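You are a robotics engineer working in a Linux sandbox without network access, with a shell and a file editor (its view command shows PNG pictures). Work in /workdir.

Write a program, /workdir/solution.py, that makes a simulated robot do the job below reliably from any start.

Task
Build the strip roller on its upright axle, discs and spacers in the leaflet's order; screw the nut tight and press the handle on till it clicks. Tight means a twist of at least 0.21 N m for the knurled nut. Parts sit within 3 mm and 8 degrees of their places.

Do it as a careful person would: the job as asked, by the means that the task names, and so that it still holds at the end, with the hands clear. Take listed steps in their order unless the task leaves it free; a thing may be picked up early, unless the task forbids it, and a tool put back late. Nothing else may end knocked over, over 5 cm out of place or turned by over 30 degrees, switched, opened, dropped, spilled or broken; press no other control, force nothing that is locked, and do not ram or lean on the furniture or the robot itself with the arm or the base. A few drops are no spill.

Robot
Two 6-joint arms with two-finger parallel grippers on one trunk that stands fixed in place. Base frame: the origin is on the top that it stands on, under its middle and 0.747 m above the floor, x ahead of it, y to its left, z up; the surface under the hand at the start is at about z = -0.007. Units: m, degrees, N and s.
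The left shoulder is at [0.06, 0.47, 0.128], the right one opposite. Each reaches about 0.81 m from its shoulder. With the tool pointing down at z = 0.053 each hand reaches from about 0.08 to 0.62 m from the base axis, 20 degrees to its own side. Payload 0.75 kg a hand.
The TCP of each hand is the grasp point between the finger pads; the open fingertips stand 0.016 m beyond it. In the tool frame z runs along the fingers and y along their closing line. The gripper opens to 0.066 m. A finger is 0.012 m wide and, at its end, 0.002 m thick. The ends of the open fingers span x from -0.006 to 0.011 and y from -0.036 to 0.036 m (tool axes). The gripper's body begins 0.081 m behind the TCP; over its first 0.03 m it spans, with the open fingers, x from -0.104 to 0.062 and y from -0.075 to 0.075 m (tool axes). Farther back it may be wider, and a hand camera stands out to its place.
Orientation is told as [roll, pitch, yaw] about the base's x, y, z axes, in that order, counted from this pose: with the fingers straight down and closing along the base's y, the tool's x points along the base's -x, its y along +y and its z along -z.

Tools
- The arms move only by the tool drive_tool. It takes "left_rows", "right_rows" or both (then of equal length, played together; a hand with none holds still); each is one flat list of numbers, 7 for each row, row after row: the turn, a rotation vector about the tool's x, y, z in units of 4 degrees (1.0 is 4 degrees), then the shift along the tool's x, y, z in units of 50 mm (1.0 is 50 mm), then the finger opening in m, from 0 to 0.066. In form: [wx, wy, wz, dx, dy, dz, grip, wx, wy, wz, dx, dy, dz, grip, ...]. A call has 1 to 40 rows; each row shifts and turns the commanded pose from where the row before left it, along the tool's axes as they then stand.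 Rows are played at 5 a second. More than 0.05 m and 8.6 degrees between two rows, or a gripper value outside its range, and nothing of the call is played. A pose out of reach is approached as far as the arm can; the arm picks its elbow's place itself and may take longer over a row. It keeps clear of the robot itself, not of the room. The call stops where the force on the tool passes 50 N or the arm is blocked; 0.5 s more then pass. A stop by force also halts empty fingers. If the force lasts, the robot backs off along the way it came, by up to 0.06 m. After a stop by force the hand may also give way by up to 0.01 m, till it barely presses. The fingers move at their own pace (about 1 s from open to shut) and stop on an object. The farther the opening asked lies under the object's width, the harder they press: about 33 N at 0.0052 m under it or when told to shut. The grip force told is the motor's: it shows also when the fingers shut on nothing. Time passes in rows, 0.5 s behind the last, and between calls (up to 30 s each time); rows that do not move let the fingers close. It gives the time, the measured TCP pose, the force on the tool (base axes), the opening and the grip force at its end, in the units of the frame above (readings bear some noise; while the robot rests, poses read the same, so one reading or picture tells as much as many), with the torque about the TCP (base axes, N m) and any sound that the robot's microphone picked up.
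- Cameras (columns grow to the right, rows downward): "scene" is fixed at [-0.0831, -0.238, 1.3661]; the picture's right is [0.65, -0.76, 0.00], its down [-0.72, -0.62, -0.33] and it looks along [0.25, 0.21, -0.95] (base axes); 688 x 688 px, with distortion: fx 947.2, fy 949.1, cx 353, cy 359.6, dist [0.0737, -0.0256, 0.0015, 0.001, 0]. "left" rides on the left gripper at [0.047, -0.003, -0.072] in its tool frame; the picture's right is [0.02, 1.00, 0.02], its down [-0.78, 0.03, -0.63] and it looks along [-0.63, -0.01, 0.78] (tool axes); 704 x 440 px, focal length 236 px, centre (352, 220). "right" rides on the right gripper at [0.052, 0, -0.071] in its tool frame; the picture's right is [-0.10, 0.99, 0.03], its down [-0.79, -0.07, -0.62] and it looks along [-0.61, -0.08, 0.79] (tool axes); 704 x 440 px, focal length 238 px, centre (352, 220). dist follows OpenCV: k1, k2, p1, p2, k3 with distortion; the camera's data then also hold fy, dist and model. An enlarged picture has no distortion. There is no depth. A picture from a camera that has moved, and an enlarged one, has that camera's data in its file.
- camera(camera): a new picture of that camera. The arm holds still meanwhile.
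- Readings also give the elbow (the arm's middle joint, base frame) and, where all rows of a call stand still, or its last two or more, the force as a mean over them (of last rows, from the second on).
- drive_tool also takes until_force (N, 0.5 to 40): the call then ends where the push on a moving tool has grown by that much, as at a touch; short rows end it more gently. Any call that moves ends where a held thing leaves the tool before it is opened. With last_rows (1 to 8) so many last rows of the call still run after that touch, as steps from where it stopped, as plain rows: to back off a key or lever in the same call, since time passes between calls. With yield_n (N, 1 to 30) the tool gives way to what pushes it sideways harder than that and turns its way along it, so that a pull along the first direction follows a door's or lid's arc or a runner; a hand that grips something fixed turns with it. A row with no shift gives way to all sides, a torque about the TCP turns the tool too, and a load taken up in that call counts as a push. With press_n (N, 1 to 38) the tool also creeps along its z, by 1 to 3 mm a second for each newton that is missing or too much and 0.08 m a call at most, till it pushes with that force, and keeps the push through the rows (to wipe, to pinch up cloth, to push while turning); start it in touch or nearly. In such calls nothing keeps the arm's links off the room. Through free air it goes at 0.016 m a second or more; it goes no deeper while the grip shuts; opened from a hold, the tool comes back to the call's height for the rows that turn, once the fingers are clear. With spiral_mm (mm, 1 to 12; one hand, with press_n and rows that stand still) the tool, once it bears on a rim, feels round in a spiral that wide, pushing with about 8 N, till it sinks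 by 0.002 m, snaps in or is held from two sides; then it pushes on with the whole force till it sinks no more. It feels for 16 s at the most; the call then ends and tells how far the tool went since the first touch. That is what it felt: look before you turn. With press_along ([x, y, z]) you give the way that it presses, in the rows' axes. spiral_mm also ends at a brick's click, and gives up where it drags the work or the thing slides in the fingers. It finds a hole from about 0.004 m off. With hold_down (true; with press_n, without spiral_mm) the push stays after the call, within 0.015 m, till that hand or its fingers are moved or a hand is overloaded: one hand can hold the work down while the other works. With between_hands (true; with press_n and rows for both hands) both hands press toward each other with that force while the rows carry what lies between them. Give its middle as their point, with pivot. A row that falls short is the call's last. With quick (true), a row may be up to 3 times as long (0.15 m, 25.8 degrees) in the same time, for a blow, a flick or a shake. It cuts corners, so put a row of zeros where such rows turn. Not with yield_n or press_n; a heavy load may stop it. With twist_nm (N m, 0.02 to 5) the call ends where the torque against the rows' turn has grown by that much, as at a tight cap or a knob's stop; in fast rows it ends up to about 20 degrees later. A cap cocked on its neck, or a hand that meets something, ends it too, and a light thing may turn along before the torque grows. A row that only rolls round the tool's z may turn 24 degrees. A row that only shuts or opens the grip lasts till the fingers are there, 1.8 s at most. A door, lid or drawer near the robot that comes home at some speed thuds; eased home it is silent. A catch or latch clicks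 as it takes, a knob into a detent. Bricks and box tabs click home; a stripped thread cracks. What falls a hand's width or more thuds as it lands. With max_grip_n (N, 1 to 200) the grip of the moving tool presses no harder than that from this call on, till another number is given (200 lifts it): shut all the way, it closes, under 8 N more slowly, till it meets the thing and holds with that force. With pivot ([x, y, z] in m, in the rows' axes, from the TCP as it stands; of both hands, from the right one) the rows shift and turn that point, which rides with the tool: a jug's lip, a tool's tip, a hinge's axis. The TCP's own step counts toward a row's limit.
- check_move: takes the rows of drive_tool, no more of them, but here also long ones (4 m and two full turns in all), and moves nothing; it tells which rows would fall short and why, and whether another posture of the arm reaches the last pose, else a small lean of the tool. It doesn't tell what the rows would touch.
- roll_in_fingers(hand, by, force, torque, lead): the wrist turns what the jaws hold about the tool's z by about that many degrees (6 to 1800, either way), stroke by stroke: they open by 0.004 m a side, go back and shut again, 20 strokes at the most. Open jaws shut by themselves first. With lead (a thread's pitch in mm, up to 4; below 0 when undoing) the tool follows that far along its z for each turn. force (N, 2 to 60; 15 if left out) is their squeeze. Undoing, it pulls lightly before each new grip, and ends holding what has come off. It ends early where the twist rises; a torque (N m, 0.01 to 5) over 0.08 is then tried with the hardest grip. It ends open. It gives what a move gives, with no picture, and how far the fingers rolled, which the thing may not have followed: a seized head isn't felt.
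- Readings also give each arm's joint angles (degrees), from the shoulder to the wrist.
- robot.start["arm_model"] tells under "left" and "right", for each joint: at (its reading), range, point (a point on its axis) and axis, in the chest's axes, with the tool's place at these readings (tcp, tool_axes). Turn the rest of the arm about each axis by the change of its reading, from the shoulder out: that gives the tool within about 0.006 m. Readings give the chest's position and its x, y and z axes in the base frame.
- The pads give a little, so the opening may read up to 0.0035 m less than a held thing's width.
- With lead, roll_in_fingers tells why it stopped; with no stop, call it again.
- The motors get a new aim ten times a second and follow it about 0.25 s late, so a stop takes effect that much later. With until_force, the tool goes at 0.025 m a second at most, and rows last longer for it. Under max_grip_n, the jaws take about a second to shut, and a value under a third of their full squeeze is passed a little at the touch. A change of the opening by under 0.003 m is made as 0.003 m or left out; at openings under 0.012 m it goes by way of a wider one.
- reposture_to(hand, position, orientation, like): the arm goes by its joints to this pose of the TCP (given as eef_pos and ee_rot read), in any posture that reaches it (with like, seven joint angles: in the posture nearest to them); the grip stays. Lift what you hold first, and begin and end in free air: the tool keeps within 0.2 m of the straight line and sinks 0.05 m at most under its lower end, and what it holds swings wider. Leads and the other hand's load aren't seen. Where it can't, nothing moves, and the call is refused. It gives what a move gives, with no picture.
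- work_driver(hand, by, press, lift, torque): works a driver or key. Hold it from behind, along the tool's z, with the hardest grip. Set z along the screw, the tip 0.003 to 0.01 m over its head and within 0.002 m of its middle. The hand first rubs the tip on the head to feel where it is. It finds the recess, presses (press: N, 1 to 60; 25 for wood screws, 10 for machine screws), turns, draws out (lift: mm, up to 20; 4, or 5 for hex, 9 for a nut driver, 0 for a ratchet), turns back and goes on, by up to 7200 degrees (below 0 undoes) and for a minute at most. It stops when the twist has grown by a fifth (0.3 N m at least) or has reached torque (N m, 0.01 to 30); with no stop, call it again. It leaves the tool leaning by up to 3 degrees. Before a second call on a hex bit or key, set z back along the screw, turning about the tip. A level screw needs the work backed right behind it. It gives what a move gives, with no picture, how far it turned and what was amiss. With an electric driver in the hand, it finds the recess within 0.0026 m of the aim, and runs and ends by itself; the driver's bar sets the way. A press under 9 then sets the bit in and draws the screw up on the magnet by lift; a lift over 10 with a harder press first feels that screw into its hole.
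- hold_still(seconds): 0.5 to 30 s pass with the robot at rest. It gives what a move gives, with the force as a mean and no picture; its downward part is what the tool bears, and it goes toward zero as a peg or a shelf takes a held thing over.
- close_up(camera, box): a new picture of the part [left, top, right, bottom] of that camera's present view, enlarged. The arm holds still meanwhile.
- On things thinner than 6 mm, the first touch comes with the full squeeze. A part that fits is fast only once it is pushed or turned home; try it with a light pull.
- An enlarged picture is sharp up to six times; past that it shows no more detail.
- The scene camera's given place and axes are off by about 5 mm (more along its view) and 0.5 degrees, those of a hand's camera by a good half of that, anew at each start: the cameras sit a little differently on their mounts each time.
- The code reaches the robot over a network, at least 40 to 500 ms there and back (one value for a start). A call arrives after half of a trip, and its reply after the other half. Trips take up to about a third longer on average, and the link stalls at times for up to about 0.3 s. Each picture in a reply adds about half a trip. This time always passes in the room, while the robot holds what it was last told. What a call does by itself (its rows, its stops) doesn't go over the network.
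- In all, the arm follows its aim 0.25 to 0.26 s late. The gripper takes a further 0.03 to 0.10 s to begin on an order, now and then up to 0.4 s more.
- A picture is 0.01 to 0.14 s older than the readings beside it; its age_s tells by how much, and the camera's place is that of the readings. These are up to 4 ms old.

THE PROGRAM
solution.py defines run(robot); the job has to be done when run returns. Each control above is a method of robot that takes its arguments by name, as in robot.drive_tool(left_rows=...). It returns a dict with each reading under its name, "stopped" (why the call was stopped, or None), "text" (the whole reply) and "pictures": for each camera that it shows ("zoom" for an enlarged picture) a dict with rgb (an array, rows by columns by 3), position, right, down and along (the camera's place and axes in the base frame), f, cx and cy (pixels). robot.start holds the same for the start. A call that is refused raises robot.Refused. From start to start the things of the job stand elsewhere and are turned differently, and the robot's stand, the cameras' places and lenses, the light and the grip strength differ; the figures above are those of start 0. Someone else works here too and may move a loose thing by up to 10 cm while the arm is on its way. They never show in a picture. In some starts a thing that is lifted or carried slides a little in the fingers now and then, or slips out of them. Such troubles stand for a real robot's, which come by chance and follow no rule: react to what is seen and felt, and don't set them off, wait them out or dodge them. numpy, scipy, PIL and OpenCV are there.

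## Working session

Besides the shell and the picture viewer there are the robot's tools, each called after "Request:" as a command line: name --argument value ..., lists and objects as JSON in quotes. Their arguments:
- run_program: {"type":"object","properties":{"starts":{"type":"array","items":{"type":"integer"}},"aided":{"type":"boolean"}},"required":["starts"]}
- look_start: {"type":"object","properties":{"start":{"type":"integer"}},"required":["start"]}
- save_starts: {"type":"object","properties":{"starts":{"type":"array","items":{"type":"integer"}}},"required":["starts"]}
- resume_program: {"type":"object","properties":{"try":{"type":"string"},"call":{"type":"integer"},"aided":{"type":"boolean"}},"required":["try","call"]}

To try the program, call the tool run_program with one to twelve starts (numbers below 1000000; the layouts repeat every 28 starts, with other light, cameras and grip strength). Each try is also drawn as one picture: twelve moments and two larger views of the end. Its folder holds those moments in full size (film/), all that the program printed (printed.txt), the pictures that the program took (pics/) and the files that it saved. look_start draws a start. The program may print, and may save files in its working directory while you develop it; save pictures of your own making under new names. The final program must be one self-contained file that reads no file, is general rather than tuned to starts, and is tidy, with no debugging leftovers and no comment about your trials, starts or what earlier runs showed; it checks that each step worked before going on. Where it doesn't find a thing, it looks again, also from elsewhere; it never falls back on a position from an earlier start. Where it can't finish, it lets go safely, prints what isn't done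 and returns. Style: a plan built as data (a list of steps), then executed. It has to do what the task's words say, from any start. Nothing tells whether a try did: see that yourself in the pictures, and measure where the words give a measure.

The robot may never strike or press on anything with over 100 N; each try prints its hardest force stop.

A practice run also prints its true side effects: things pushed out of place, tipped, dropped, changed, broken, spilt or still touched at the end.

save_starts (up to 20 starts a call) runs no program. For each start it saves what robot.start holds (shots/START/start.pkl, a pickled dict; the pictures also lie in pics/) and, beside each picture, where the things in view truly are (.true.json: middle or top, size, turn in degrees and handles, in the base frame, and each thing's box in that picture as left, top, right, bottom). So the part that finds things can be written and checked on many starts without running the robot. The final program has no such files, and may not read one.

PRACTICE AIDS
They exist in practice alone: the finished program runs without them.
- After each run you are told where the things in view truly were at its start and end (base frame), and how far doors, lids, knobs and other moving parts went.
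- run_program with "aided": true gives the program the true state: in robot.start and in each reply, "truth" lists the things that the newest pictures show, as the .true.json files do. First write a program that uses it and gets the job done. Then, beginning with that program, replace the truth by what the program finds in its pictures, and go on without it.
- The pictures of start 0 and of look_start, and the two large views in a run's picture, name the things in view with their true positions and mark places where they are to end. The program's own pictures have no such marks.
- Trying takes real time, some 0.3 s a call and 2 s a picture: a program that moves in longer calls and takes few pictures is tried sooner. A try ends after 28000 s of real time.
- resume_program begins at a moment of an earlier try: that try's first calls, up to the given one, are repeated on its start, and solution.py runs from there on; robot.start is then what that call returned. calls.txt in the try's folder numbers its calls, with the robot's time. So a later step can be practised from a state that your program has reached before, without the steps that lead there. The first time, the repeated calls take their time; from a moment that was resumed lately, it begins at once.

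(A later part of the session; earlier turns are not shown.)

```bash
cd /workdir && cat src/p7*.py dbg.py
```

```text
# ----------------------------------------------------------------------------- finding stray parts

RESTING = np.array([np.eye(3)] + [lying(yaw) for yaw in np.arange(0, 180, 10) * DEG])
TILTED = np.array([about(2, yaw) @ about(1, tilt) for tilt in np.arange(15, 76, 15) * DEG
                   for yaw in np.linspace(0, 2 * np.pi, int(24 * np.sin(tilt)), endpoint=False)])


class Searching(Workplace):
    """Finds parts that have been moved or have fallen."""

    def unclaimed(self, places):
        """Those of the places that are on the table and that no known part takes up."""
        taken = np.vstack([self.axle.points()] + [part.points(self.map.scale) for part in self.map.loose()])
        return places[on_table(places) & (cKDTree(taken[:, :2]).query(places[:, :2])[0] > 0.008)]

    def search(self, kind, last_seen=None):
        """Looks for a part where the table has changed, where it was last seen, and then all over."""
        self.park()
        height, hints = self.map.rest_height(kind), []
        for view, earlier in zip(self.scene_views(), self.overview):
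            snap('scene', view)  #DBG
            for area in map(self.unclaimed, changed_areas(view, earlier, height)):
                hints += seek_part([view], kind, self.map.scale, area, RESTING) if len(area) else []
        say('search', kind, [(p * 1e3, round(float(score), 2)) for p, _, score in sorted(hints, key=lambda hint: -hint[2])[:6]])  #DBG
        spots = [p for p, _, score in sorted(hints, key=lambda hint: -hint[2])[:6] if score > 0.4]
        last_seen = np.r_[(self.axle.stand if last_seen is None else last_seen)[:2], height]
        spots.insert(min(len(spots), 1), last_seen)
        spots += sorted(box_points([0.1, -0.4, height], [0.55, 0.5, height], 0.115), key=lambda p: norm(p - last_seen))
        for k, spot in enumerate(spots):
            if all(norm(spot - other) > 0.03 for other in spots[:k]) and self.inspect(kind, spot):
                return
        raise Trouble(f"a {kind} is nowhere to be seen")

    def inspect(self, kind, spot):
        """Looks closely for a part near a spot, and puts it on the map if two pictures agree on it."""
        scale = self.map.scale
        hand = self.go_to_see(self.hands, spot, 0.22, lambda sight, _: -sight[:, 2], 0.07)
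        level = self.unclaimed(spot + box_points([-0.06, -0.06, 0], [0.06, 0.06, 0], 0.0025))
        if not hand or not len(level):
            return False
        views = [hand.look(around(spot, 0.085))]
        places = np.vstack([level + rise * Z for rise in (0, 0.01, 0.02, STAND_BLOCK[2])])
        (p, R, score), = seek_part(views, kind, scale, places, RESTING)
        snap('seek', views[0], kind=kind, p=p, R=R, scale=scale); say('  seek', spot * 1e3, p * 1e3, score)  #DBG
        ray = unit(p - views[0].c)
        if score < 0.45 or not self.go_to_see([hand], p, 0.16, lambda sight, _: -np.abs(sight @ ray - 0.75), 0.04):
            return False
        views.append(hand.look(around(p, 0.06)))
        places = p + box_points([-0.0025, -0.0025, -0.04], [0.0025, 0.0025, 0.06], 0.0025) @ swing(Z, ray).T
        fits = [fit_part(views, kind, scale, p, R, 0.003, turns=0.3 * R.T[:2])
                for p, R, _ in seek_part(views, kind, scale, places, np.vstack([RESTING, TILTED]), 6)]
        p, R, support = max(fits, key=lambda fit: fit[2])
        for view in views: snap('found', view, kind=kind, p=p, R=R, scale=scale)  #DBG
        say('  found', p * 1e3, R[:, 2] * 100, support)  #DBG
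        if support < 0.68 or R[2, 2] > 0.9 and kind != "handle" and not has_colour(views[0], kind, scale, p, R):
            return False
        on_peg = kind == "disc" and abs(p[2] - self.map.rest_height(kind, True)) < 0.003 and has_peg(views[0], p)
        self.map.parts.append(Part(kind, p, R, on_peg))
        return True


# ----------------------------------------------------------------------------- picking and placing

LEANS = np.arange(-35, 46, 5) * DEG
BEST_LEAN = 35 * DEG
ALL_ROUND = np.arange(0, 360, 10) * DEG
QUARTERS = np.arange(0, 360, 90) * DEG
LEAST_MERIT = 0.002


@dataclass
class Load:
    """A part's pose in the axes of the tool that holds it."""
    kind: str
    scale: float
    p: np.ndarray
    R: np.ndarray

    def points(self):
        return self.scale * SHAPES[self.kind].surface @ self.R.T + self.p

    def tool_pose(self, p, R):
        """Where the tool stands when the part has this pose."""
        return p - R @ self.R.T @ self.p, R @ self.R.T

    def part_pose(self, p, R):
        """Where the part is when the tool has this pose."""
        return p + R @ self.p, R @ self.R


@dataclass
class Grasp:
    hand: Hand
    part: Part
    yaw: float
    lean: float
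    merit: float


def hover(p, R):
    return p - 0.03 * R[..., 2] + 0.04 * Z, R


def strain(q):
    """A small cost, comparable with metres of clearance, for stretched or twisted postures."""
    stretch = np.maximum(60 * DEG - q[..., 2], 0) + np.maximum(35 * DEG - q[..., 4], 0)
    return 0.012 * stretch + 0.001 * q[..., 3] ** 2 + 0.0002 * q[..., 5] ** 2


def merit_of(hand, q, obstacles, width):
    """The worst of the room less the strain along the first axis of an array of joint angles."""
    return np.min(np.minimum(obstacles.clearance(hand, q, fine=True, width=width), 0.02) - strain(q), axis=0)


def grasp_headings(part):
    """The headings from which a part can be taken, in groups that give the same hold on it."""
    if abs(part.R[2, 2]) < 0.99:
        return bearing_of(part.R[:, 2]) + QUARTERS[::2, None]
    return [bearing_of(part.R[:, 0]) + QUARTERS if SHAPES[part.kind].square else ALL_ROUND]


class Handling(Searching):
    """Picks parts up, keeps track of them in the hand, and sets them down."""

    def __init__(self, robot):
        super().__init__(robot)
        self.tried = []
        self.lost = []

    def opening_for(self, kind):
        return min(OPEN, 2 * self.map.scale * SHAPES[kind].radius + 0.018)

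    def half_height(self, kind):
        return self.map.scale * SHAPES[kind].height / 2

    def grasp_pose(self, part, yaw, lean):
        """The tool's pose with the pads on a part and the fingertips just off what it rests on."""
        floor = part.p[2] - 0.009 if part.on_peg else max(part.points(self.map.scale)[:, 2].min(), self.map.table)
        height = max(part.p[2] - floor, 0.008)
        depth = min((height - 0.0015 - 0.0045 * abs(np.sin(lean))) / np.cos(lean), 0.011)
        R = attitude(yaw, lean)
        return np.r_[part.p[:2], floor + height] - R @ (TIP + 0.003 * X - depth * Z), R

    def load_of(self, part, p, R):
        """A part's pose in a tool at this pose. Of a ring, the face toward the wrist counts as its top."""
        axes = R.T @ part.R
        flip = axes[2, 2] > 0 and not SHAPES[part.kind].square
        return Load(part.kind, self.map.scale, R.T @ (part.p - p) * [1, 0, 1], axes @ FLIP if flip else axes)

    def best_turn(self, hand, load, target, obstacles):
        """Of the axes that a held part may have at its target, the easiest for the arm, and their merit."""
        places, turns = target
        merits = merit_of(hand, hand.inverse(*load.tool_pose(places[:, None], turns)), obstacles,
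                          self.opening_for(load.kind))
        return turns[merits.argmax()], merits.max()

    def best_grasp(self, parts, target):
        """The way to take one of the parts that leaves the most room, both there and at its target."""
        best = Grasp(None, None, 0.0, 0.0, -0.5)
        for part in parts:
            obstacles = self.obstacles(without=part)
            for lean, hand, yaws in itertools.product(LEANS[::-1], self.hands, grasp_headings(part)):
                cost = 0.01 * abs(lean - BEST_LEAN) * part.upright + 0.001 * (hand is not self.active)
                p, R = self.grasp_pose(part, yaws, lean)
                merits = merit_of(hand, hand.inverse(np.linspace(p, hover(p, R)[0], 3), R), obstacles,
                                  self.opening_for(part.kind)) - cost
                for old in self.tried:
                    merits -= 0.003 * (norm(old.part.p - part.p) < 0.01) * (np.abs(wrap(yaws - old.yaw)) < 0.5)
                k = merits.argmax()
                if merits[k] > best.merit:
                    there = self.best_turn(hand, self.load_of(part, p[k], R[k]), target, obstacles)[1] - cost
                    if there > best.merit:
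                        best = Grasp(hand, part, yaws[k], lean, min(merits[k], there))
        return best

    def check_place(self, hand, part):
        """Looks at a loose part, updates its place, and gives the picture."""
        shape, scale = SHAPES[part.kind], self.map.scale
        view = hand.look(around(part.p, np.hypot(shape.radius, shape.height / 2) + 0.014))
        freedom = np.diag([0.003, 0.003, 0.0002]), [] if part.upright and not shape.square else [0.1 * Z]
        fits = [fit_part([view], part.kind, scale, part.p, part.R, 0.004, *freedom)]
        if fits[0][2] < 0.8:
            places = part.p + box_points([-0.012, -0.012, 0], [0.012, 0.012, 0], 0.0015)
            fits += [fit_part([view], part.kind, scale, p, R, 0.002, *freedom)
                     for p, R, _ in seek_part([view], part.kind, scale, places, about(2, [-0.15, 0, 0.15]) @ part.R)]
        p, R, support = max(fits, key=lambda fit: fit[2])
        snap('place', view, kind=part.kind, p=p, R=R, scale=scale); say('  place', (p - part.p) * 1e3, support)  #DBG
        if support < 0.55:
            part.there = False
            self.lost.append((part.kind, part.p))
            raise Trouble(f"the {part.kind} is no longer where it was")
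        part.p, part.R = p, R
        return view

    def descend(self, hand, p, R):
        """From hovering, brings the open fingers down around a part."""
        hand.move(p + 0.014 * Z, R)
        hand.settle(p + 0.012 * Z, R, [0.002, 0.002, 0.005])
        hand.move(p + 0.003 * Z, R)
        hand.settle(p, R, [0.0012, 0.0012, 0.0008])

    def pick(self, grasp):
        hand, part = grasp.hand, grasp.part
        say('pick', part.kind, part.p * 1e3, hand.name, grasp.yaw / DEG, grasp.lean / DEG, grasp.merit * 1e3)  #DBG
        self.tried.append(grasp)
        hand.opening = self.opening_for(part.kind)
        self.travel(hand, hand.inverse(*hover(*self.grasp_pose(part, grasp.yaw, grasp.lean))))
        self.check_place(hand, part)
        p, R = self.grasp_pose(part, grasp.yaw, grasp.lean)
        self.descend(hand, p, R)
        self.check_place(hand, part)
        say('  at', (hand.pose[0] - p) * 1e3, hand.force)  #DBG
        if norm(self.grasp_pose(part, grasp.yaw, grasp.lean)[0] - hand.pose[0]) > 0.004:
            raise Trouble(f"the fingers did not get around the {part.kind}")
        load = self.load_of(part, *hand.pose)
        hand.grip(0.0)
        hand.load, part.there = load, False
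        hand.move(p + 0.025 * Z, R, speed=0.15)
        hand.move(*hover(p, R))
        self.check_load(hand)

    def feel_load(self, hand):
        """Whether the fingers still hold their part; if not, it is noted as lost."""
        load = hand.load
        if load and hand.width < load.scale * SHAPES[load.kind].radius:
            self.lost.append((load.kind, hand.pose[0]))
            hand.load = None
        return hand.load is not None

    def check_load(self, hand):
        """Looks at the part in the hand, and updates its pose there."""
        load = hand.load
        if not self.feel_load(hand):
            raise Trouble(f"the {load.kind} is not in the hand")
        tcp, axes = hand.pose
        view = hand.look((load.points() + 0.008 * unit(load.points() - load.p)) @ axes.T + tcp)
        tcp, axes = hand.pose
        p, R = load.part_pose(tcp, axes)
        freedom = (axes * [0.002, 0.0005, 0.002]).T, [0.2 * axes[:, 1], 0.03 * np.cross(axes[:, 1], R[:, 2])]
        fits = [fit_part([view], load.kind, load.scale, p, R, 0.003, *freedom)]
        if fits[0][2] < 0.78:
            places = p + box_points([-0.012, 0, -0.012], [0.012, 0, 0.012], 0.002) @ axes.T
            turns = rot(np.outer(np.arange(-48, 49, 8) * DEG, axes[:, 1])) @ R
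            fits += [fit_part([view], load.kind, load.scale, *pose, 0.002, *freedom)
                     for *pose, _ in seek_part([view], load.kind, load.scale, places, turns, 4)]
        before = p, R  #DBG
        p, R, support = max(fits, key=lambda fit: fit[2] + 0.05 * (fit is fits[0]))
        snap('load', view, kind=load.kind, p=p, R=R, scale=load.scale)  #DBG
        say('  load', (p - before[0]) @ axes * 1e3, rotvec(R @ before[1].T) @ axes / DEG, support, hand.width * 1e3)  #DBG
        if support > 0.5:
            load.p, load.R = axes.T @ (p - tcp), axes.T @ R

    def free_spots(self, kind):
        """Poses in which a part can rest on the table with room around it, those between the arms first."""
        spots = box_points([0.16, -0.25, self.map.table], [0.46, 0.3, self.map.table], 0.02)
        room = self.obstacles().distance(spots + 0.01 * Z)
        scores = 3 * room - np.max([norm(spots - hand.shoulder) for hand in self.hands], axis=0)
        for _ in range(6):
            spot = spots[np.argmax(np.where(room > 0.05, scores, -np.inf))]
            scores[norm(spots - spot) < 0.07] = -np.inf
            if SHAPES[kind].square:
                for yaw in ALL_ROUND[::3]:
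                    yield Part(kind, spot + self.map.scale * SHAPES[kind].radius * Z, lying(yaw))
            else:
                yield Part(kind, spot + self.half_height(kind) * Z)

    @staticmethod
    def table_target(part):
        yaws = QUARTERS if SHAPES[part.kind].square else ALL_ROUND
        return part.p + np.outer([0, 0.05], Z), part.R @ about(2, yaws)

    def set_down(self, hand, spots):
        """Sets the held part down in the first of the poses that the hand can reach."""
        obstacles = self.obstacles()
        for part in spots:
            turn, merit = self.best_turn(hand, hand.load, self.table_target(part), obstacles)
            if merit > 0:
                break
        else:
            raise Trouble(f"there is no room to set the {hand.load.kind} down")
        say('set down', part.kind, part.p * 1e3, merit * 1e3)  #DBG
        self.travel(hand, hand.inverse(*hand.load.tool_pose(part.p + 0.05 * Z, turn)))
        self.check_load(hand)
        self.descend(hand, *hand.load.tool_pose(part.p + 0.001 * Z, turn))
        hand.grip(self.opening_for(part.kind))
        hand.load = None
        self.map.parts.append(part)
        hand.move(*hover(*hand.pose))

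import pickle, time, traceback
np.set_printoptions(precision=1,suppress=True,linewidth=200)
LOG=open('log.txt','w') if __name__!='soldbg' else None; SNAP=[]; CALLS=[0,0.0]
def say(*a): print('%d %.0fs'%tuple(CALLS),*[round(float(x),2) if isinstance(x,(float,np.floating)) else x for x in a],file=LOG,flush=True)
def snap(tag,view,**k):
    pic=dict(view.picture); pic['rgb']=cv2.imencode('.png',pic['rgb'])[1]
    with open('snap.pkl','ab') as f: pickle.dump(dict(tag=tag,call=CALLS[0],cam=view.carrier.name,errors=view.carrier.errors.copy(),white=view.carrier.white,width=view.width,pic=pic,**k),f)
class Rec:
    def __init__(s,r): s.r=r; s.truth=[]; s.start=r.start; s.Refused=r.Refused; pickle.dump(dict(r.start),open('start.pkl','wb'))
    def __getattr__(s,n):
        def f(**k):
            r=getattr(s.r,n)(**k); CALLS[0]+=1; CALLS[1]=r.get('clock',CALLS[1])
            extra=[l for l in r['text'].split('\n') if l and not l.startswith(('left_','right_','chest','clock','left joints','right joints','truth','stops so far'))]
            if n not in('camera','close_up') and (extra or r['stopped']): say(n,extra)
            if 'truth' in r: s.truth=r['truth']
            return r
        return f
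class Pk(pickle.Pickler):
    def persistent_id(s,o):
        if isinstance(o,Rec): return 'robot'
        if isinstance(o,type) and globals().get(o.__name__) is o and o.__module__==__name__: return o.__name__
def save(w,name):
    v=w.views
    if name!='s0': w.views=[]
    else:
        for x in v: x.__dict__.pop('tones',None); x.__dict__.pop('fingers',None)
    with open(f'{name}.pkl','wb') as f: Pk(f).dump(w)
    say('saved',name); w.views=v
def restore(path,robot):
    class U(pickle.Unpickler):
        def persistent_load(s,i): return robot if i=='robot' else globals()[i]
    return U(open(path,'rb')).load()
def moved(*a):
    with open('moves.pkl','ab') as f: pickle.dump(a,f)
def oops(w):
    say('EXC',' | '.join(l.strip() for l in traceback.format_exc().split('\n') if not set(l)<=set(' ~^'))[-(250 if 'Trouble' in traceback.format_exc()[-300:] else 700):]); save(w,'exc')
def resume(robot,run,name):
    robot=Rec(robot); w=restore(f'/workdir/runs/{run}/{name}.pkl',robot)
    for h in w.hands: h.note(robot.start)
    robot.start=pickle.load(open(f'/workdir/runs/{run}/start.pkl','rb')); pickle.dump(robot.start,open('start.pkl','wb'))
    return robot,w
def tru(robot,name):
    T=getattr(robot,'truth',[]); T=T.get('things',[]) if isinstance(T,dict) else T
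    return [(t.get('centre'),t.get('yaw',t.get('turn')),t.get('tilt')) for t in T if name in t['name']]
```

```bash
cd /workdir && cat src/p3*.py src/p4*.py
```

```text
# ----------------------------------------------------------------------------- map and calibration

KIT = {"disc": 7, "narrow spacer": 4, "wide spacer": 2, "collar": 2, "nut": 1, "handle": 1}
LOOK_ALIKES = ["narrow spacer", "nut"]
USUAL_PLACES = [(kind, kind == "disc") for kind in KIT if kind != "handle"]


@dataclass(eq=False)
class Part:
    """A part at rest in one place; once it moves it becomes a new one."""
    kind: str
    p: np.ndarray
    R: np.ndarray = field(default_factory=lambda: np.eye(3))
    on_peg: bool = False
    there: bool = True
    hues: list = field(default_factory=list)

    @property
    def upright(self):
        return self.R[2, 2] > 0.7

    @property
    def hue(self):
        return np.percentile(self.hues, 30)

    def points(self, scale):
        return scale * SHAPES[self.kind].surface @ self.R.T + self.p


class Map:
    """The parts on the table and the cameras' errors, adjusted together to all sightings."""

    def __init__(self, carriers):
        self.carriers = carriers
        self.parts, self.sightings = [], {}
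        self.table, self.scale, self.scale_doubt = -0.005, 1.0, 0.1

    def loose(self, kind=None):
        return [part for part in self.parts if part.there and kind in (None, part.kind)]

    def rest_height(self, kind, on_peg=False):
        return self.table + self.scale * (SHAPES[kind].height / 2 + PEG_SEAT * on_peg)

    def times_seen(self, part):
        return sum(key[1] is part for key in self.sightings)

    def measure(self, view, kind, guess, reach):
        """Where an upright part lies by its outline alone, or None if it is not there."""
        if not view.sees(guess) or view.pixel_size(guess) > 0.2 * SHAPES[kind].radius:
            return None
        ray = unit(guess - view.c)
        side = unit(np.cross(ray, Z + 1e-3 * X))
        depth = norm(guess - view.c) * self.scale_doubt + reach
        shifts = [2 * reach * side, 2 * reach * np.cross(ray, side), depth * ray]
        p, _, support = fit_part([view], kind, self.scale, guess, np.eye(3), reach, shifts)
        if support > 0.72 and abs((p - guess) @ ray) < 1.5 * depth and has_colour(view, kind, self.scale, p):
            return p
        return None

    def record(self, view, part, p, kind=None):
        v, blur, radius = view.local(p), view.pixel_size(p), SHAPES[kind or part.kind].radius
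        doubts = np.hypot(0.25 * blur, 0.00025) / norm(v), np.hypot(0.5 * blur + 1500 * blur ** 2, 0.00005) / radius
        self.sightings[view.key, part] = (view.carrier, np.r_[view.reading, v / (self.scale * radius), doubts])
        part.hues.append(np.median(yellowness(face_tones(view, part.kind, self.scale, p))))

    def resight(self, view, reach=0.004):
        """Records every known part that the picture shows where it is expected."""
        for part in self.loose():
            new = part.upright and (view.key, part) not in self.sightings
            p = self.measure(view, part.kind, part.p, reach) if new else None
            if p is not None:
                self.record(view, part, p)

    def lock_on(self, view, doubt, least):
        """Records known parts in a picture from a camera that is not calibrated yet."""
        parts = [part for part in self.loose() if part.kind != "collar" and part.upright]
        marks = [(part.p + 0.004 * Z, "orange", 7e-5) if part.kind == "disc"
                 else (part.p, SHAPES[part.kind].colour, 6e-4) for part in parts]
        pairs = align_to_blobs(view, marks, doubt)
        for k, ray in pairs.items() if len(pairs) >= least else ():
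            guess = view.c + ray * norm(marks[k][0] - view.c) + parts[k].p - marks[k][0]
            p = self.measure(view, parts[k].kind, guess, 0.004)
            if p is not None:
                self.record(view, parts[k], p)

    def discover(self, view, places=USUAL_PLACES):
        """Finds upright parts, given as (kind, on a peg), anywhere in a picture."""
        scales = [self.scale] if self.scale_doubt < 0.05 else [0.95, 1.0, 1.05]
        wanted = [(kind, s, self.rest_height(kind, peg) + SHAPES[kind].height / 2)
                  for kind, peg in places for s in (scales if peg else [self.scale])]
        found = []
        for kind, s, guess, _ in sorted(ring_candidates(view, wanted), key=lambda c: -c[3]):
            steep = unit(view.c - guess)[2] > 0.4
            if not steep or any(norm(guess - part.p) < 0.02 for part in found) or not has_colour(view, kind, s, guess):
                continue
            peg = guess[2] > self.rest_height(kind) + PEG_SEAT / 2
            if kind == "disc" and peg != has_peg(view, guess):
                continue
            p = self.measure(view, kind, guess, 0.002)
            if p is None:
                continue
            place = view.on_plane(view.project(p), self.rest_height(kind, peg))
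            known = [part for part in self.loose() if norm(part.p - place) < 0.015
                     and (part.kind == kind or {part.kind, kind} == set(LOOK_ALIKES))]
            part = known[0] if known else Part(kind, place, on_peg=peg)
            if not known:
                self.parts.append(part)
            self.record(view, part, p, kind)
            found.append(part)
        return found

    def sort_out(self):
        """Drops false finds beyond the kit's numbers, and tells the nut from the narrow spacers."""
        for kinds in (["disc"], ["wide spacer"], ["collar"], LOOK_ALIKES):
            parts = sorted((part for part in self.parts if part.kind in kinds), key=self.times_seen, reverse=True)
            for k, part in enumerate(parts):
                if k >= sum(KIT[kind] for kind in kinds) or self.times_seen(part) < 3:
                    self.parts.remove(part)
        alike = sorted((part for part in self.parts if part.kind in LOOK_ALIKES), key=lambda part: part.hue)
        for part in alike:
            part.kind = "narrow spacer"
        if len(alike) > 1 and alike[-1].hue > alike[-2].hue + 0.1 or len(alike) == sum(map(KIT.get, LOOK_ALIKES)):
            alike[-1].kind = "nut"

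    def adjust(self):
        """Solves for the cameras' errors, the table's height, the kit's size and the places."""
        parts = [part for part in self.parts if self.times_seen(part)]
        if not parts:
            return
        index = {part: k for k, part in enumerate(parts)}
        lifts = np.array([SHAPES[part.kind].height / 2 + PEG_SEAT * part.on_peg for part in parts])
        radii = np.array([[SHAPES[part.kind].radius] for part in parts])
        groups = []
        for carrier in self.carriers:
            own = [(index[part], row) for (_, part), (c, row) in self.sightings.items()
                   if c is carrier and part in index]
            if own:
                groups.append((carrier, *map(np.array, zip(*own))))
        cuts = np.cumsum([len(c.spread) for c in self.carriers])
        spread = np.concatenate([c.spread for c in self.carriers] + [[0.01, 0.05], np.full(2 * len(parts), 0.05)])
        prior = np.concatenate([c.prior for c in self.carriers] + [[-0.005, 1.0]] + [part.p[:2] for part in parts])

        def misses(x):
            *errors, rest = np.split(prior + x * spread, cuts)
            for carrier, values in zip(self.carriers, errors):
                carrier.errors = values
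            self.table, self.scale = rest[:2]
            places = np.c_[rest[2:].reshape(-1, 2), self.table + self.scale * lifts]
            out = []
            for carrier, which, rows in groups:
                c, C = carrier.camera_pose(rows[:, :6])
                v, seen = ((places[which] - c)[:, None] @ C)[:, 0], rows[:, 6:9] * self.scale * radii[which]
                out.append(np.c_[(unit(v) - unit(seen)) / rows[:, 9:10], np.log(norm(v) / norm(seen)) / rows[:, 10]])
            return np.vstack(out), places

        x = np.concatenate([c.errors for c in self.carriers] + [[self.table, self.scale], prior[cuts[-1] + 2:]])
        x = (x - prior) / spread
        for _ in range(12):
            miss = misses(x)[0]
            J = np.array([(misses(x + 1e-4 * d)[0] - miss).ravel() for d in np.eye(len(x))]).T * 1e4
            usual = np.concatenate([np.full(len(m), max(2.0, np.median(norm(m))))
                                    for m in np.split(miss, np.cumsum([len(g[1]) for g in groups])[:-1])])
            w = np.repeat(1 / (1 + (norm(miss) / usual) ** 2), 4)
            step = np.linalg.solve(J.T * w @ J + np.eye(len(x)), -J.T @ (w * miss.ravel()) - x)
            x = x + step
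            if np.abs(step).max() < 0.005:
                break
        self.misses, places = misses(x)
        for part, p in zip(parts, places):
            part.p = p


def has_peg(view, p):
    spots = np.vstack([circle(0.002, z, 8) for z in (0.002, 0.005)]) + p
    return colour_mask(view.sample(view.project(spots)) * 1.5, "orange").mean() > 0.4



# ----------------------------------------------------------------------------- the rest of the table

def stereo_points(view, others):
    """Edge points of a picture, placed in depth by matching them in pictures taken beside it."""
    slope = np.abs(np.gradient(view.tones[..., 0], axis=1))
    keep = (slope > 0.016) & (slope >= cv2.dilate(slope, np.ones((3, 5))))
    pixels = np.argwhere(keep & ~ndimage.binary_dilation(view.fingers, iterations=3))[:, ::-1]
    pixels = pixels[::len(pixels) // 4000 + 1]
    patches = pixels[:, None] + np.mgrid[-3:4, -2:3:2].reshape(2, -1).T
    rays = view.rays(patches).astype(np.float32)
    depths = 1 / np.linspace(1 / 0.14, 1 / 0.9, 130)

    def shades(picture, u):
        values = picture.sample(u)[..., 0]
        return values - 0.8 * values.mean(axis=1, keepdims=True)

    own = shades(view, patches)
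    cost = np.array([np.max([norm(shades(other, other.project(view.c + depth * rays)) - own) for other in others], axis=0)
                     for depth in depths]) / norm(own - own.mean(axis=1, keepdims=True))
    best = cost.argmin(axis=0)
    rival = np.where(np.abs(np.arange(len(depths))[:, None] - best) > 3, cost, np.inf).min(axis=0)
    return (view.c + depths[best, None] * view.rays(pixels))[cost.min(axis=0) < 0.75 * np.minimum(rival, 1)]


def point_cloud(sweeps):
    """Surface points on which the pictures of more than one place agree."""
    sets = [stereo_points(b, [a, c]) for sweep in sweeps for a, b, c in zip(sweep, sweep[1:], sweep[2:])]
    points = np.vstack(sets)
    points = points[sum(cKDTree(own).query(points)[0] < 0.008 for own in sets) >= 2]
    return points[cKDTree(points).query(points, k=5)[0][:, -1] < 0.025]


def warm_map(views, height, cell=0.002):
    """For each spot of a level plane, the share of the pictures that show it in a warm colour."""
    grid = lattice([*TABLE_LOW, height], [*TABLE_HIGH, height], cell)[:, :, 0]
    warm, seen = np.zeros((2, *grid.shape[:2]), np.float32)
    for view in views:
        sees = view.sees(grid)
        warm += sees & colour_mask(view.sample(view.project(grid)) * 1.2, "orange")
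        seen += sees
    return grid, warm / np.maximum(seen, 1)


def find_rectangles(grid, share, depth, width, yaws, count):
    """The places and turns at which a filled rectangle matches the map best, with their scores."""
    cell = grid[1, 0, 0] - grid[0, 0, 0]
    half = int(np.hypot(depth, width) / 2 / cell) + 6
    offsets = np.dstack([*np.mgrid[-half:half + 1, -half:half + 1] * cell])
    scores = []
    for yaw in yaws:
        outside = np.max(np.abs(offsets @ about(2, yaw)[:2, :2]) - [depth / 2, width / 2], axis=-1)
        inner, outer = np.clip(-outside / cell, 0, 1), np.clip(outside / cell, 0, 1) * (outside < 0.008)
        scores.append(cv2.filter2D(share ** 2, -1, inner / inner.sum() - outer / outer.sum()))
    best, turn = np.max(scores, axis=0), np.argmax(scores, axis=0)
    peaks = sorted(map(tuple, np.argwhere((best == cv2.dilate(best, np.ones((25, 25)))) & (best > 0.1))),
                   key=lambda k: -best[k])
    return [(grid[k].copy(), yaws[turn[k]], best[k]) for k in peaks[:count]]


def lying(yaw):
    """The axes of a part that lies on its side, its z pointing along the heading yaw."""
    return about(2, yaw) @ about(1, np.pi / 2)


def fit_lying(views, kind, scale, p, R, reach, rise=0.001):
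    return fit_part(views, kind, scale, p, R, reach, np.diag([0.01, 0.01, rise]), [0.3 * Z])


def find_handles(views, scale, table):
    """Places where the handle may lie, the likeliest first."""
    shape = SHAPES["handle"]
    grid, share = warm_map(views, table + scale * shape.radius)
    found = []
    for p, yaw, score in find_rectangles(grid, share, scale * shape.height, 2 * scale * shape.radius,
                                         np.arange(0, 180, 6) * DEG, 8):
        near = sorted((view for view in views if view.sees(p)), key=lambda view: view.pixel_size(p))[:5]
        if near:
            p, R, support = fit_lying(near, "handle", scale, p, lying(yaw), 0.004)
            found.append((support + 0.3 * score, p, R))
    return [(p, R) for score, p, R in sorted(found, key=lambda item: -item[0]) if score > 0.65]


def bore_darkness(view, scale, end, R):
    """How much darker the middle of one of the handle's ends is than the face around it."""
    face, inside = (view.sample(view.project(end + scale * np.vstack([circle(r, 0, 24) for r in radii]) @ R.T))[:, 0]
                    for radii in ((0.0075, 0.009), (0.001, 0.0025, 0.0035)))
    return np.median(face) - np.percentile(inside, 25)


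def changed_areas(view, earlier, height):
    """The areas of a level plane in which a picture differs from an earlier one, each as points."""
    change = view.tones - earlier.tones
    changed = norm(cv2.GaussianBlur(change - np.median(change, axis=(0, 1)), (0, 0), 1.5)) > 0.08
    labels, count = ndimage.label(cv2.blur(changed.astype(np.float32), (31, 31))[::4, ::4] > 0.3)
    return [view.on_plane(4 * np.argwhere(labels == k + 1)[:, ::-1], height) for k in range(count)]


STAND_PLATE = np.array([0.080, 0.124, 0.008])
STAND_BLOCK = np.array([0.068, 0.076, 0.052])


@dataclass
class Leaflet:
    """The leaflet's plane: its lower left corner, its axes as the reader sees them, and its width."""
    corner: np.ndarray
    right: np.ndarray
    up: np.ndarray
    width: float

    def at(self, u, v):
        """Points of the page, in units of its width."""
        return self.corner + self.width * (np.multiply.outer(u, self.right) + np.multiply.outer(v, self.up))


def find_leaflet(cloud, stand, table):
    """The leaning page nearest to the stand."""
    points = cloud[(cloud[:, 2] > table + 0.03) & (norm((cloud - stand)[:, :2]) > 0.08)]
    near = points[norm((points - stand)[:, :2]) < 0.38]
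    if len(near) < 100:
        raise Trouble("the leaflet is not to be seen")
    a, b, c = near[np.random.default_rng(0).integers(len(near), size=(3, 400))]
    normals = unit(np.cross(b - a, c - a))
    close = np.abs(normals @ near.T - np.sum(normals * a, axis=1)[:, None]) < 0.005
    page = near[close[np.argmax(close.sum(axis=1) * (norm(normals) > 0.5))]]
    middle = page.mean(axis=0)
    normal = np.linalg.svd(page - middle, full_matrices=False)[2][2]
    normal *= np.sign(normal @ (stand - middle))
    right = unit(np.cross(Z, normal))
    up = np.cross(normal, right)
    along = np.sort((points[np.abs((points - middle) @ normal) < 0.007] - middle) @ right)
    along = max(np.split(along, np.nonzero(np.diff(along) > 0.045)[0] + 1), key=len)
    left_edge, right_edge = np.percentile(along, [0.7, 99.3])
    return Leaflet(middle + left_edge * right + (table - middle[2]) / up[2] * up, right, up, right_edge - left_edge)


PAGE_HEIGHT = 0.73
SPACER_ICONS = [(0.713, 0.625), (0.95, 0.625), (0.24, 0.42), (0.477, 0.42), (0.713, 0.42), (0.95, 0.42)]


def read_spacers(leaflet, views):
    """The spacers of the leaflet's frames 3 to 8, each None if its icon cannot be made out."""
    across, upward = np.meshgrid(np.linspace(-0.05, 0.05, 30), np.linspace(-0.04, 0.04, 24))
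    spacers = []
    for u, v in SPACER_ICONS:
        patch = leaflet.at(u + across, v + upward)
        tones = [1.3 * view.sample(view.project(patch)) for view in views if view.sees(patch).all()]
        votes = {kind: sum(0.04 < colour_mask(t, SHAPES[kind].colour).mean() < 0.4 for t in tones)
                 for kind in ("narrow spacer", "wide spacer")}
        spacers.append(max(votes, key=votes.get) if max(votes.values()) > 2 * min(votes.values()) else None)
    return spacers


FLANGE_HEIGHT, SHAFT_LENGTH, THREAD_LENGTH = 0.079, 0.146, 0.032
FLANGE_RADIUS, SHAFT_RADIUS, THREAD_RADIUS = 0.015, 0.005, 0.0038


class Axle:
    """The line from the middle of the axle's flange to its tip, and the parts stacked on it."""

    def __init__(self, stand, yaw, scale):
        self.stand, self.yaw, self.scale = stand, yaw, scale
        self.length = scale * (SHAFT_LENGTH + THREAD_LENGTH)
        self.foot = stand + scale * FLANGE_HEIGHT * Z
        self.tip = self.foot + self.length * Z
        self.stack = []
        self.gap = 0.0  # how far the topmost part stands above its seat

    @property
    def up(self):
        return unit(self.tip - self.foot)

    @property
    def axes(self):
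        return swing(Z, self.up) @ about(2, self.yaw)

    @property
    def levels(self):
        """The heights over the flange at which the parts meet."""
        levels = np.cumsum([0.0] + [self.scale * SHAPES[kind].height for kind in self.stack])
        return np.r_[levels[:-1], levels[-1] + self.gap]

    @property
    def top(self):
        return self.foot + self.levels[-1] * self.up

    def fit(self, views, reach):
        """Moves the line sideways to where the pictures show it; gives the share of edges found."""
        shoulder, filled = self.scale * SHAFT_LENGTH, self.levels[-1]
        rods = [(self.scale * SHAFT_RADIUS, filled + 0.004, shoulder - 0.004),
                (self.scale * THREAD_RADIUS, max(shoulder, filled) + 0.004, self.length - 0.004)]

        def placed(points, x):
            share = points[:, 2:] / self.length
            foot, tip = self.foot + np.r_[x[:2] + x[2:4], 0], self.tip + np.r_[x[:2], 0]
            return points * [1, 1, 0] * (1 + x[4]) + foot * (1 - share) + tip * share

        def model(view, x):
            side, pieces = unit(np.cross(self.tip - view.c, Z)), []
            for k, (radius, low, high) in itertools.product((-1, 1), rods):
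                if high > low + 0.005:
                    line = box_points(low * Z, high * Z, 0.001) + k * radius * side
                    pieces.append((line, segment(view, *placed(line[[0, -1]], x), len(line))[1]))
            body, normals = map(np.vstack, zip(*pieces))
            keep = view.sees(placed(body, x)) | (body[:, 2] > shoulder)
            return lambda y: placed(body[keep], y), normals[keep]

        x, support = fit_edges(views, model, [reach, reach] + [0.0003 if self.stack else 0.002] * 2 + [0.03], reach)
        if support > 0.5:
            self.foot, self.tip = placed(np.outer([0, self.length], Z), x)
        return support

    def points(self):
        """Points on the axle and on what it carries."""
        rods = [(self.scale * SHAFT_RADIUS, 0.0, self.length), (0.018, -0.025, 0.0)]
        rods += [(self.scale * SHAPES[kind].radius * (1.3 if SHAPES[kind].square else 1.0), low, high)
                 for kind, low, high in zip(self.stack, self.levels, self.levels[1:])]
        return np.vstack([circle(radius, 0.0, int(900 * radius) + 2) + self.foot + height * self.up
                          for radius, low, high in rods for height in lattice([low], [high], 0.006)])

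    def stand_points(self):
        boxes = [box_points(size * [-0.5, -0.5, 0], size * [0.5, 0.5, 1], 0.006) for size in (STAND_PLATE, STAND_BLOCK)]
        return np.vstack(boxes) @ about(2, self.yaw).T + self.stand
```

```bash
cd /workdir && cat src/p1*.py
```

```text
"""Builds the strip roller on its upright axle.

The arms' readings are off by millimetres and degrees, so the program first maps the table and
calibrates both arms against that map with their own cameras. It then reads the leaflet, writes
the job down as a list of steps, and carries them out, checking each one before the next.
"""
import contextlib
import itertools
from dataclasses import dataclass, field
from functools import cached_property

import cv2
import numpy as np
from scipy import ndimage
from scipy.sparse.csgraph import dijkstra
from scipy.spatial import cKDTree
from scipy.spatial.transform import Rotation

# ----------------------------------------------------------------------------- geometry

X, Y, Z = np.eye(3)
DOWN = FLIP = np.diag([-1.0, 1.0, -1.0])
DEG = np.pi / 180


class Trouble(Exception):
    """Something did not go as planned."""


class NoWay(Trouble):
    """A hand cannot get to a place without touching something."""


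def rot(vector):
    return Rotation.from_rotvec(vector).as_matrix()


def rotvec(matrix):
    return Rotation.from_matrix(matrix).as_rotvec()


def norm(v):
    return np.linalg.norm(v, axis=-1)


def unit(v):
    return v / (norm(v)[..., None] + 1e-12)


def wrap(angle, period=2 * np.pi):
    return (angle + period / 2) % period - period / 2


def angle_between(a, b):
    return np.arctan2(norm(np.cross(a, b)), np.sum(a * b, axis=-1))


def swing(a, b):
    """The shortest rotation that takes direction a to direction b."""
    return rot(unit(np.cross(a, b) + 1e-9 * X) * angle_between(a, b))


def about(axis, angle):
    """Rotations about the coordinate axis 0, 1 or 2, for any array of angles."""
    i, j = (axis + 1) % 3, (axis + 2) % 3
    m = np.zeros(np.shape(angle) + (3, 3))
    m[..., axis, axis] = 1
    m[..., i, i] = m[..., j, j] = np.cos(angle)
    m[..., j, i] = np.sin(angle)
    m[..., i, j] = -m[..., j, i]
    return m


def attitude(yaw, lean):
    """Tool axes with a level closing line and the fingers leaning toward the heading yaw."""
    return about(2, yaw) @ about(1, -np.asarray(lean)) @ DOWN


def heading(angle):
    return np.stack([np.cos(angle), np.sin(angle), np.zeros(np.shape(angle))], axis=-1)


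def bearing_of(v):
    return np.arctan2(v[1], v[0])


def circle(radius, z=0.0, count=48):
    return heading(np.linspace(0, 2 * np.pi, count, endpoint=False)) * radius + z * Z


def lattice(low, high, step):
    """Points that fill a box, at most step apart, as an array with one axis for each direction."""
    axes = [np.linspace(a, b, int(np.ceil((b - a) / step - 1e-6)) + 1) for a, b in zip(low, high)]
    return np.stack(np.meshgrid(*axes, indexing="ij"), axis=-1)


def box_points(low, high, step):
    return lattice(low, high, step).reshape(-1, len(low))


def apply(R, v):
    return (R @ np.asarray(v)[..., None])[..., 0]


# ----------------------------------------------------------------------------- the arms

UPPER_ARM = np.array([0.05955, 0.0, 0.3])
FOREARM = 0.3
HAND = 0.19975
OPEN = 0.066
TIP = np.array([0.0, 0.0, 0.016])
JOINTS = [0, 1, 3, 4, 5, 6]


class Arm:
    """One arm's true kinematics, and how its readings differ from them."""

    def __init__(self, name, start):
        model = start["arm_model"][name]
        self.name, self.white, self.width = name, np.ones(3), OPEN
        self.shoulder = np.add(model["point"][1], np.round(start["chest position"], 3))
        self.side = np.sign(self.shoulder[1])
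        mirror = model["axis"][0][2]
        self.limits = np.sort(np.radians(model["range"])[JOINTS].T * [mirror, 1, 1, mirror, 1, mirror], axis=0)
        p, R = self.read_pose(start)
        c, C = picture_pose(start["pictures"][name])
        self.mount = R.T @ (c - p), R.T @ C
        # The errors: joint offsets, shift and tilt of the base, turn and shift of the camera on its mount.
        self.spread = np.r_[np.radians([1.5, 1, 1, 4, 3, 4]), 0.006, 0.006, 0.002, [0.5 * DEG] * 2,
                            [0.3 * DEG] * 3, [0.003] * 3]
        self.prior, self.errors = np.zeros((2, len(self.spread)))

    def read_pose(self, reply):
        R = Rotation.from_euler("xyz", reply[self.name + "_ee_rot"], degrees=True).as_matrix()
        return np.array(reply[self.name + "_eef_pos"]), R @ DOWN

    def links(self, q):
        """Elbow, wrist, TCP and tool axes for joint angles of any leading shape."""
        q = np.moveaxis(np.asarray(q), -1, 0)
        waist = about(2, q[0])
        fore = waist @ about(1, q[1] + q[2])
        elbow = self.shoulder + waist @ about(1, q[1]) @ UPPER_ARM
        wrist = elbow + FOREARM * fore[..., 2]
        R = fore @ about(2, q[3]) @ about(1, q[4]) @ about(2, q[5])
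        return elbow, wrist, wrist + HAND * R[..., 2], R

    def forward(self, q):
        return self.links(q)[2:]

    def inverse(self, p, R):
        """Elbow-up joint angles; those of a stretched arm where the pose is out of reach."""
        w = p - HAND * R[..., 2] - self.shoulder
        upper, kink = norm(UPPER_ARM), np.arctan2(UPPER_ARM[0], UPPER_ARM[2])
        bend = np.arccos(np.clip((norm(w) ** 2 - upper ** 2 - FOREARM ** 2) / (2 * upper * FOREARM), -1, 1))
        waist = np.arctan2(w[..., 1], w[..., 0])
        lift = np.arctan2(norm(w[..., :2]), w[..., 2])
        lift = lift - np.arctan2(FOREARM * np.sin(bend), upper + FOREARM * np.cos(bend))
        W = np.swapaxes(about(2, waist) @ about(1, lift + bend), -1, -2) @ R
        return np.stack([waist, lift - kink, bend + kink,
                         np.arctan2(W[..., 1, 2], W[..., 0, 2]),
                         np.arccos(np.clip(W[..., 2, 2], -1, 1)),
                         np.arctan2(W[..., 2, 1], -W[..., 2, 0])], axis=-1)

    def joints_at(self, reading):
        """The true joint angles at a pose read as position and rotation vector."""
        tilt = rot(np.r_[self.errors[9:11], 0])
        p = (reading[..., :3] - self.shoulder) @ tilt.T + self.shoulder + self.errors[6:9]
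        return self.inverse(p, tilt @ rot(reading[..., 3:])) + self.errors[:6]

    def as_read(self, q):
        """The pose that is read at true joint angles."""
        tilt = rot(np.r_[self.errors[9:11], 0])
        p, R = self.forward(q - self.errors[:6])
        return (p - self.shoulder - self.errors[6:9]) @ tilt + self.shoulder, tilt.T @ R

    def true_mount(self):
        turn = rot(self.errors[-6:-3])
        return TIP + turn @ (self.mount[0] + self.errors[-3:] - TIP), turn @ self.mount[1]

    def camera_pose(self, reading):
        (p, R), (c, C) = self.forward(self.joints_at(reading)), self.true_mount()
        return p + R @ c, R @ C

    def reading_of(self, picture):
        c, C = picture_pose(picture)
        R = C @ self.mount[1].T
        return np.r_[c - R @ self.mount[0], rotvec(R)]


class SceneCamera:
    """The fixed camera, with the same interface as an arm that carries one."""

    def __init__(self, start):
        self.name, self.white, self.width = "scene", np.ones(3), None
        self.given = picture_pose(start["pictures"]["scene"])
        self.spread = np.r_[[0.5 * DEG] * 3, [0.006] * 3]
        self.prior, self.errors = np.zeros((2, len(self.spread)))

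    def camera_pose(self, _reading):
        return self.given[0] + self.errors[3:], rot(self.errors[:3]) @ self.given[1]

    def reading_of(self, _picture):
        return np.zeros(6)


def picture_pose(picture):
    axes = np.array([picture["right"], picture["down"], picture["along"]], float).T
    return np.array(picture["position"], float), rot(rotvec(axes))
```

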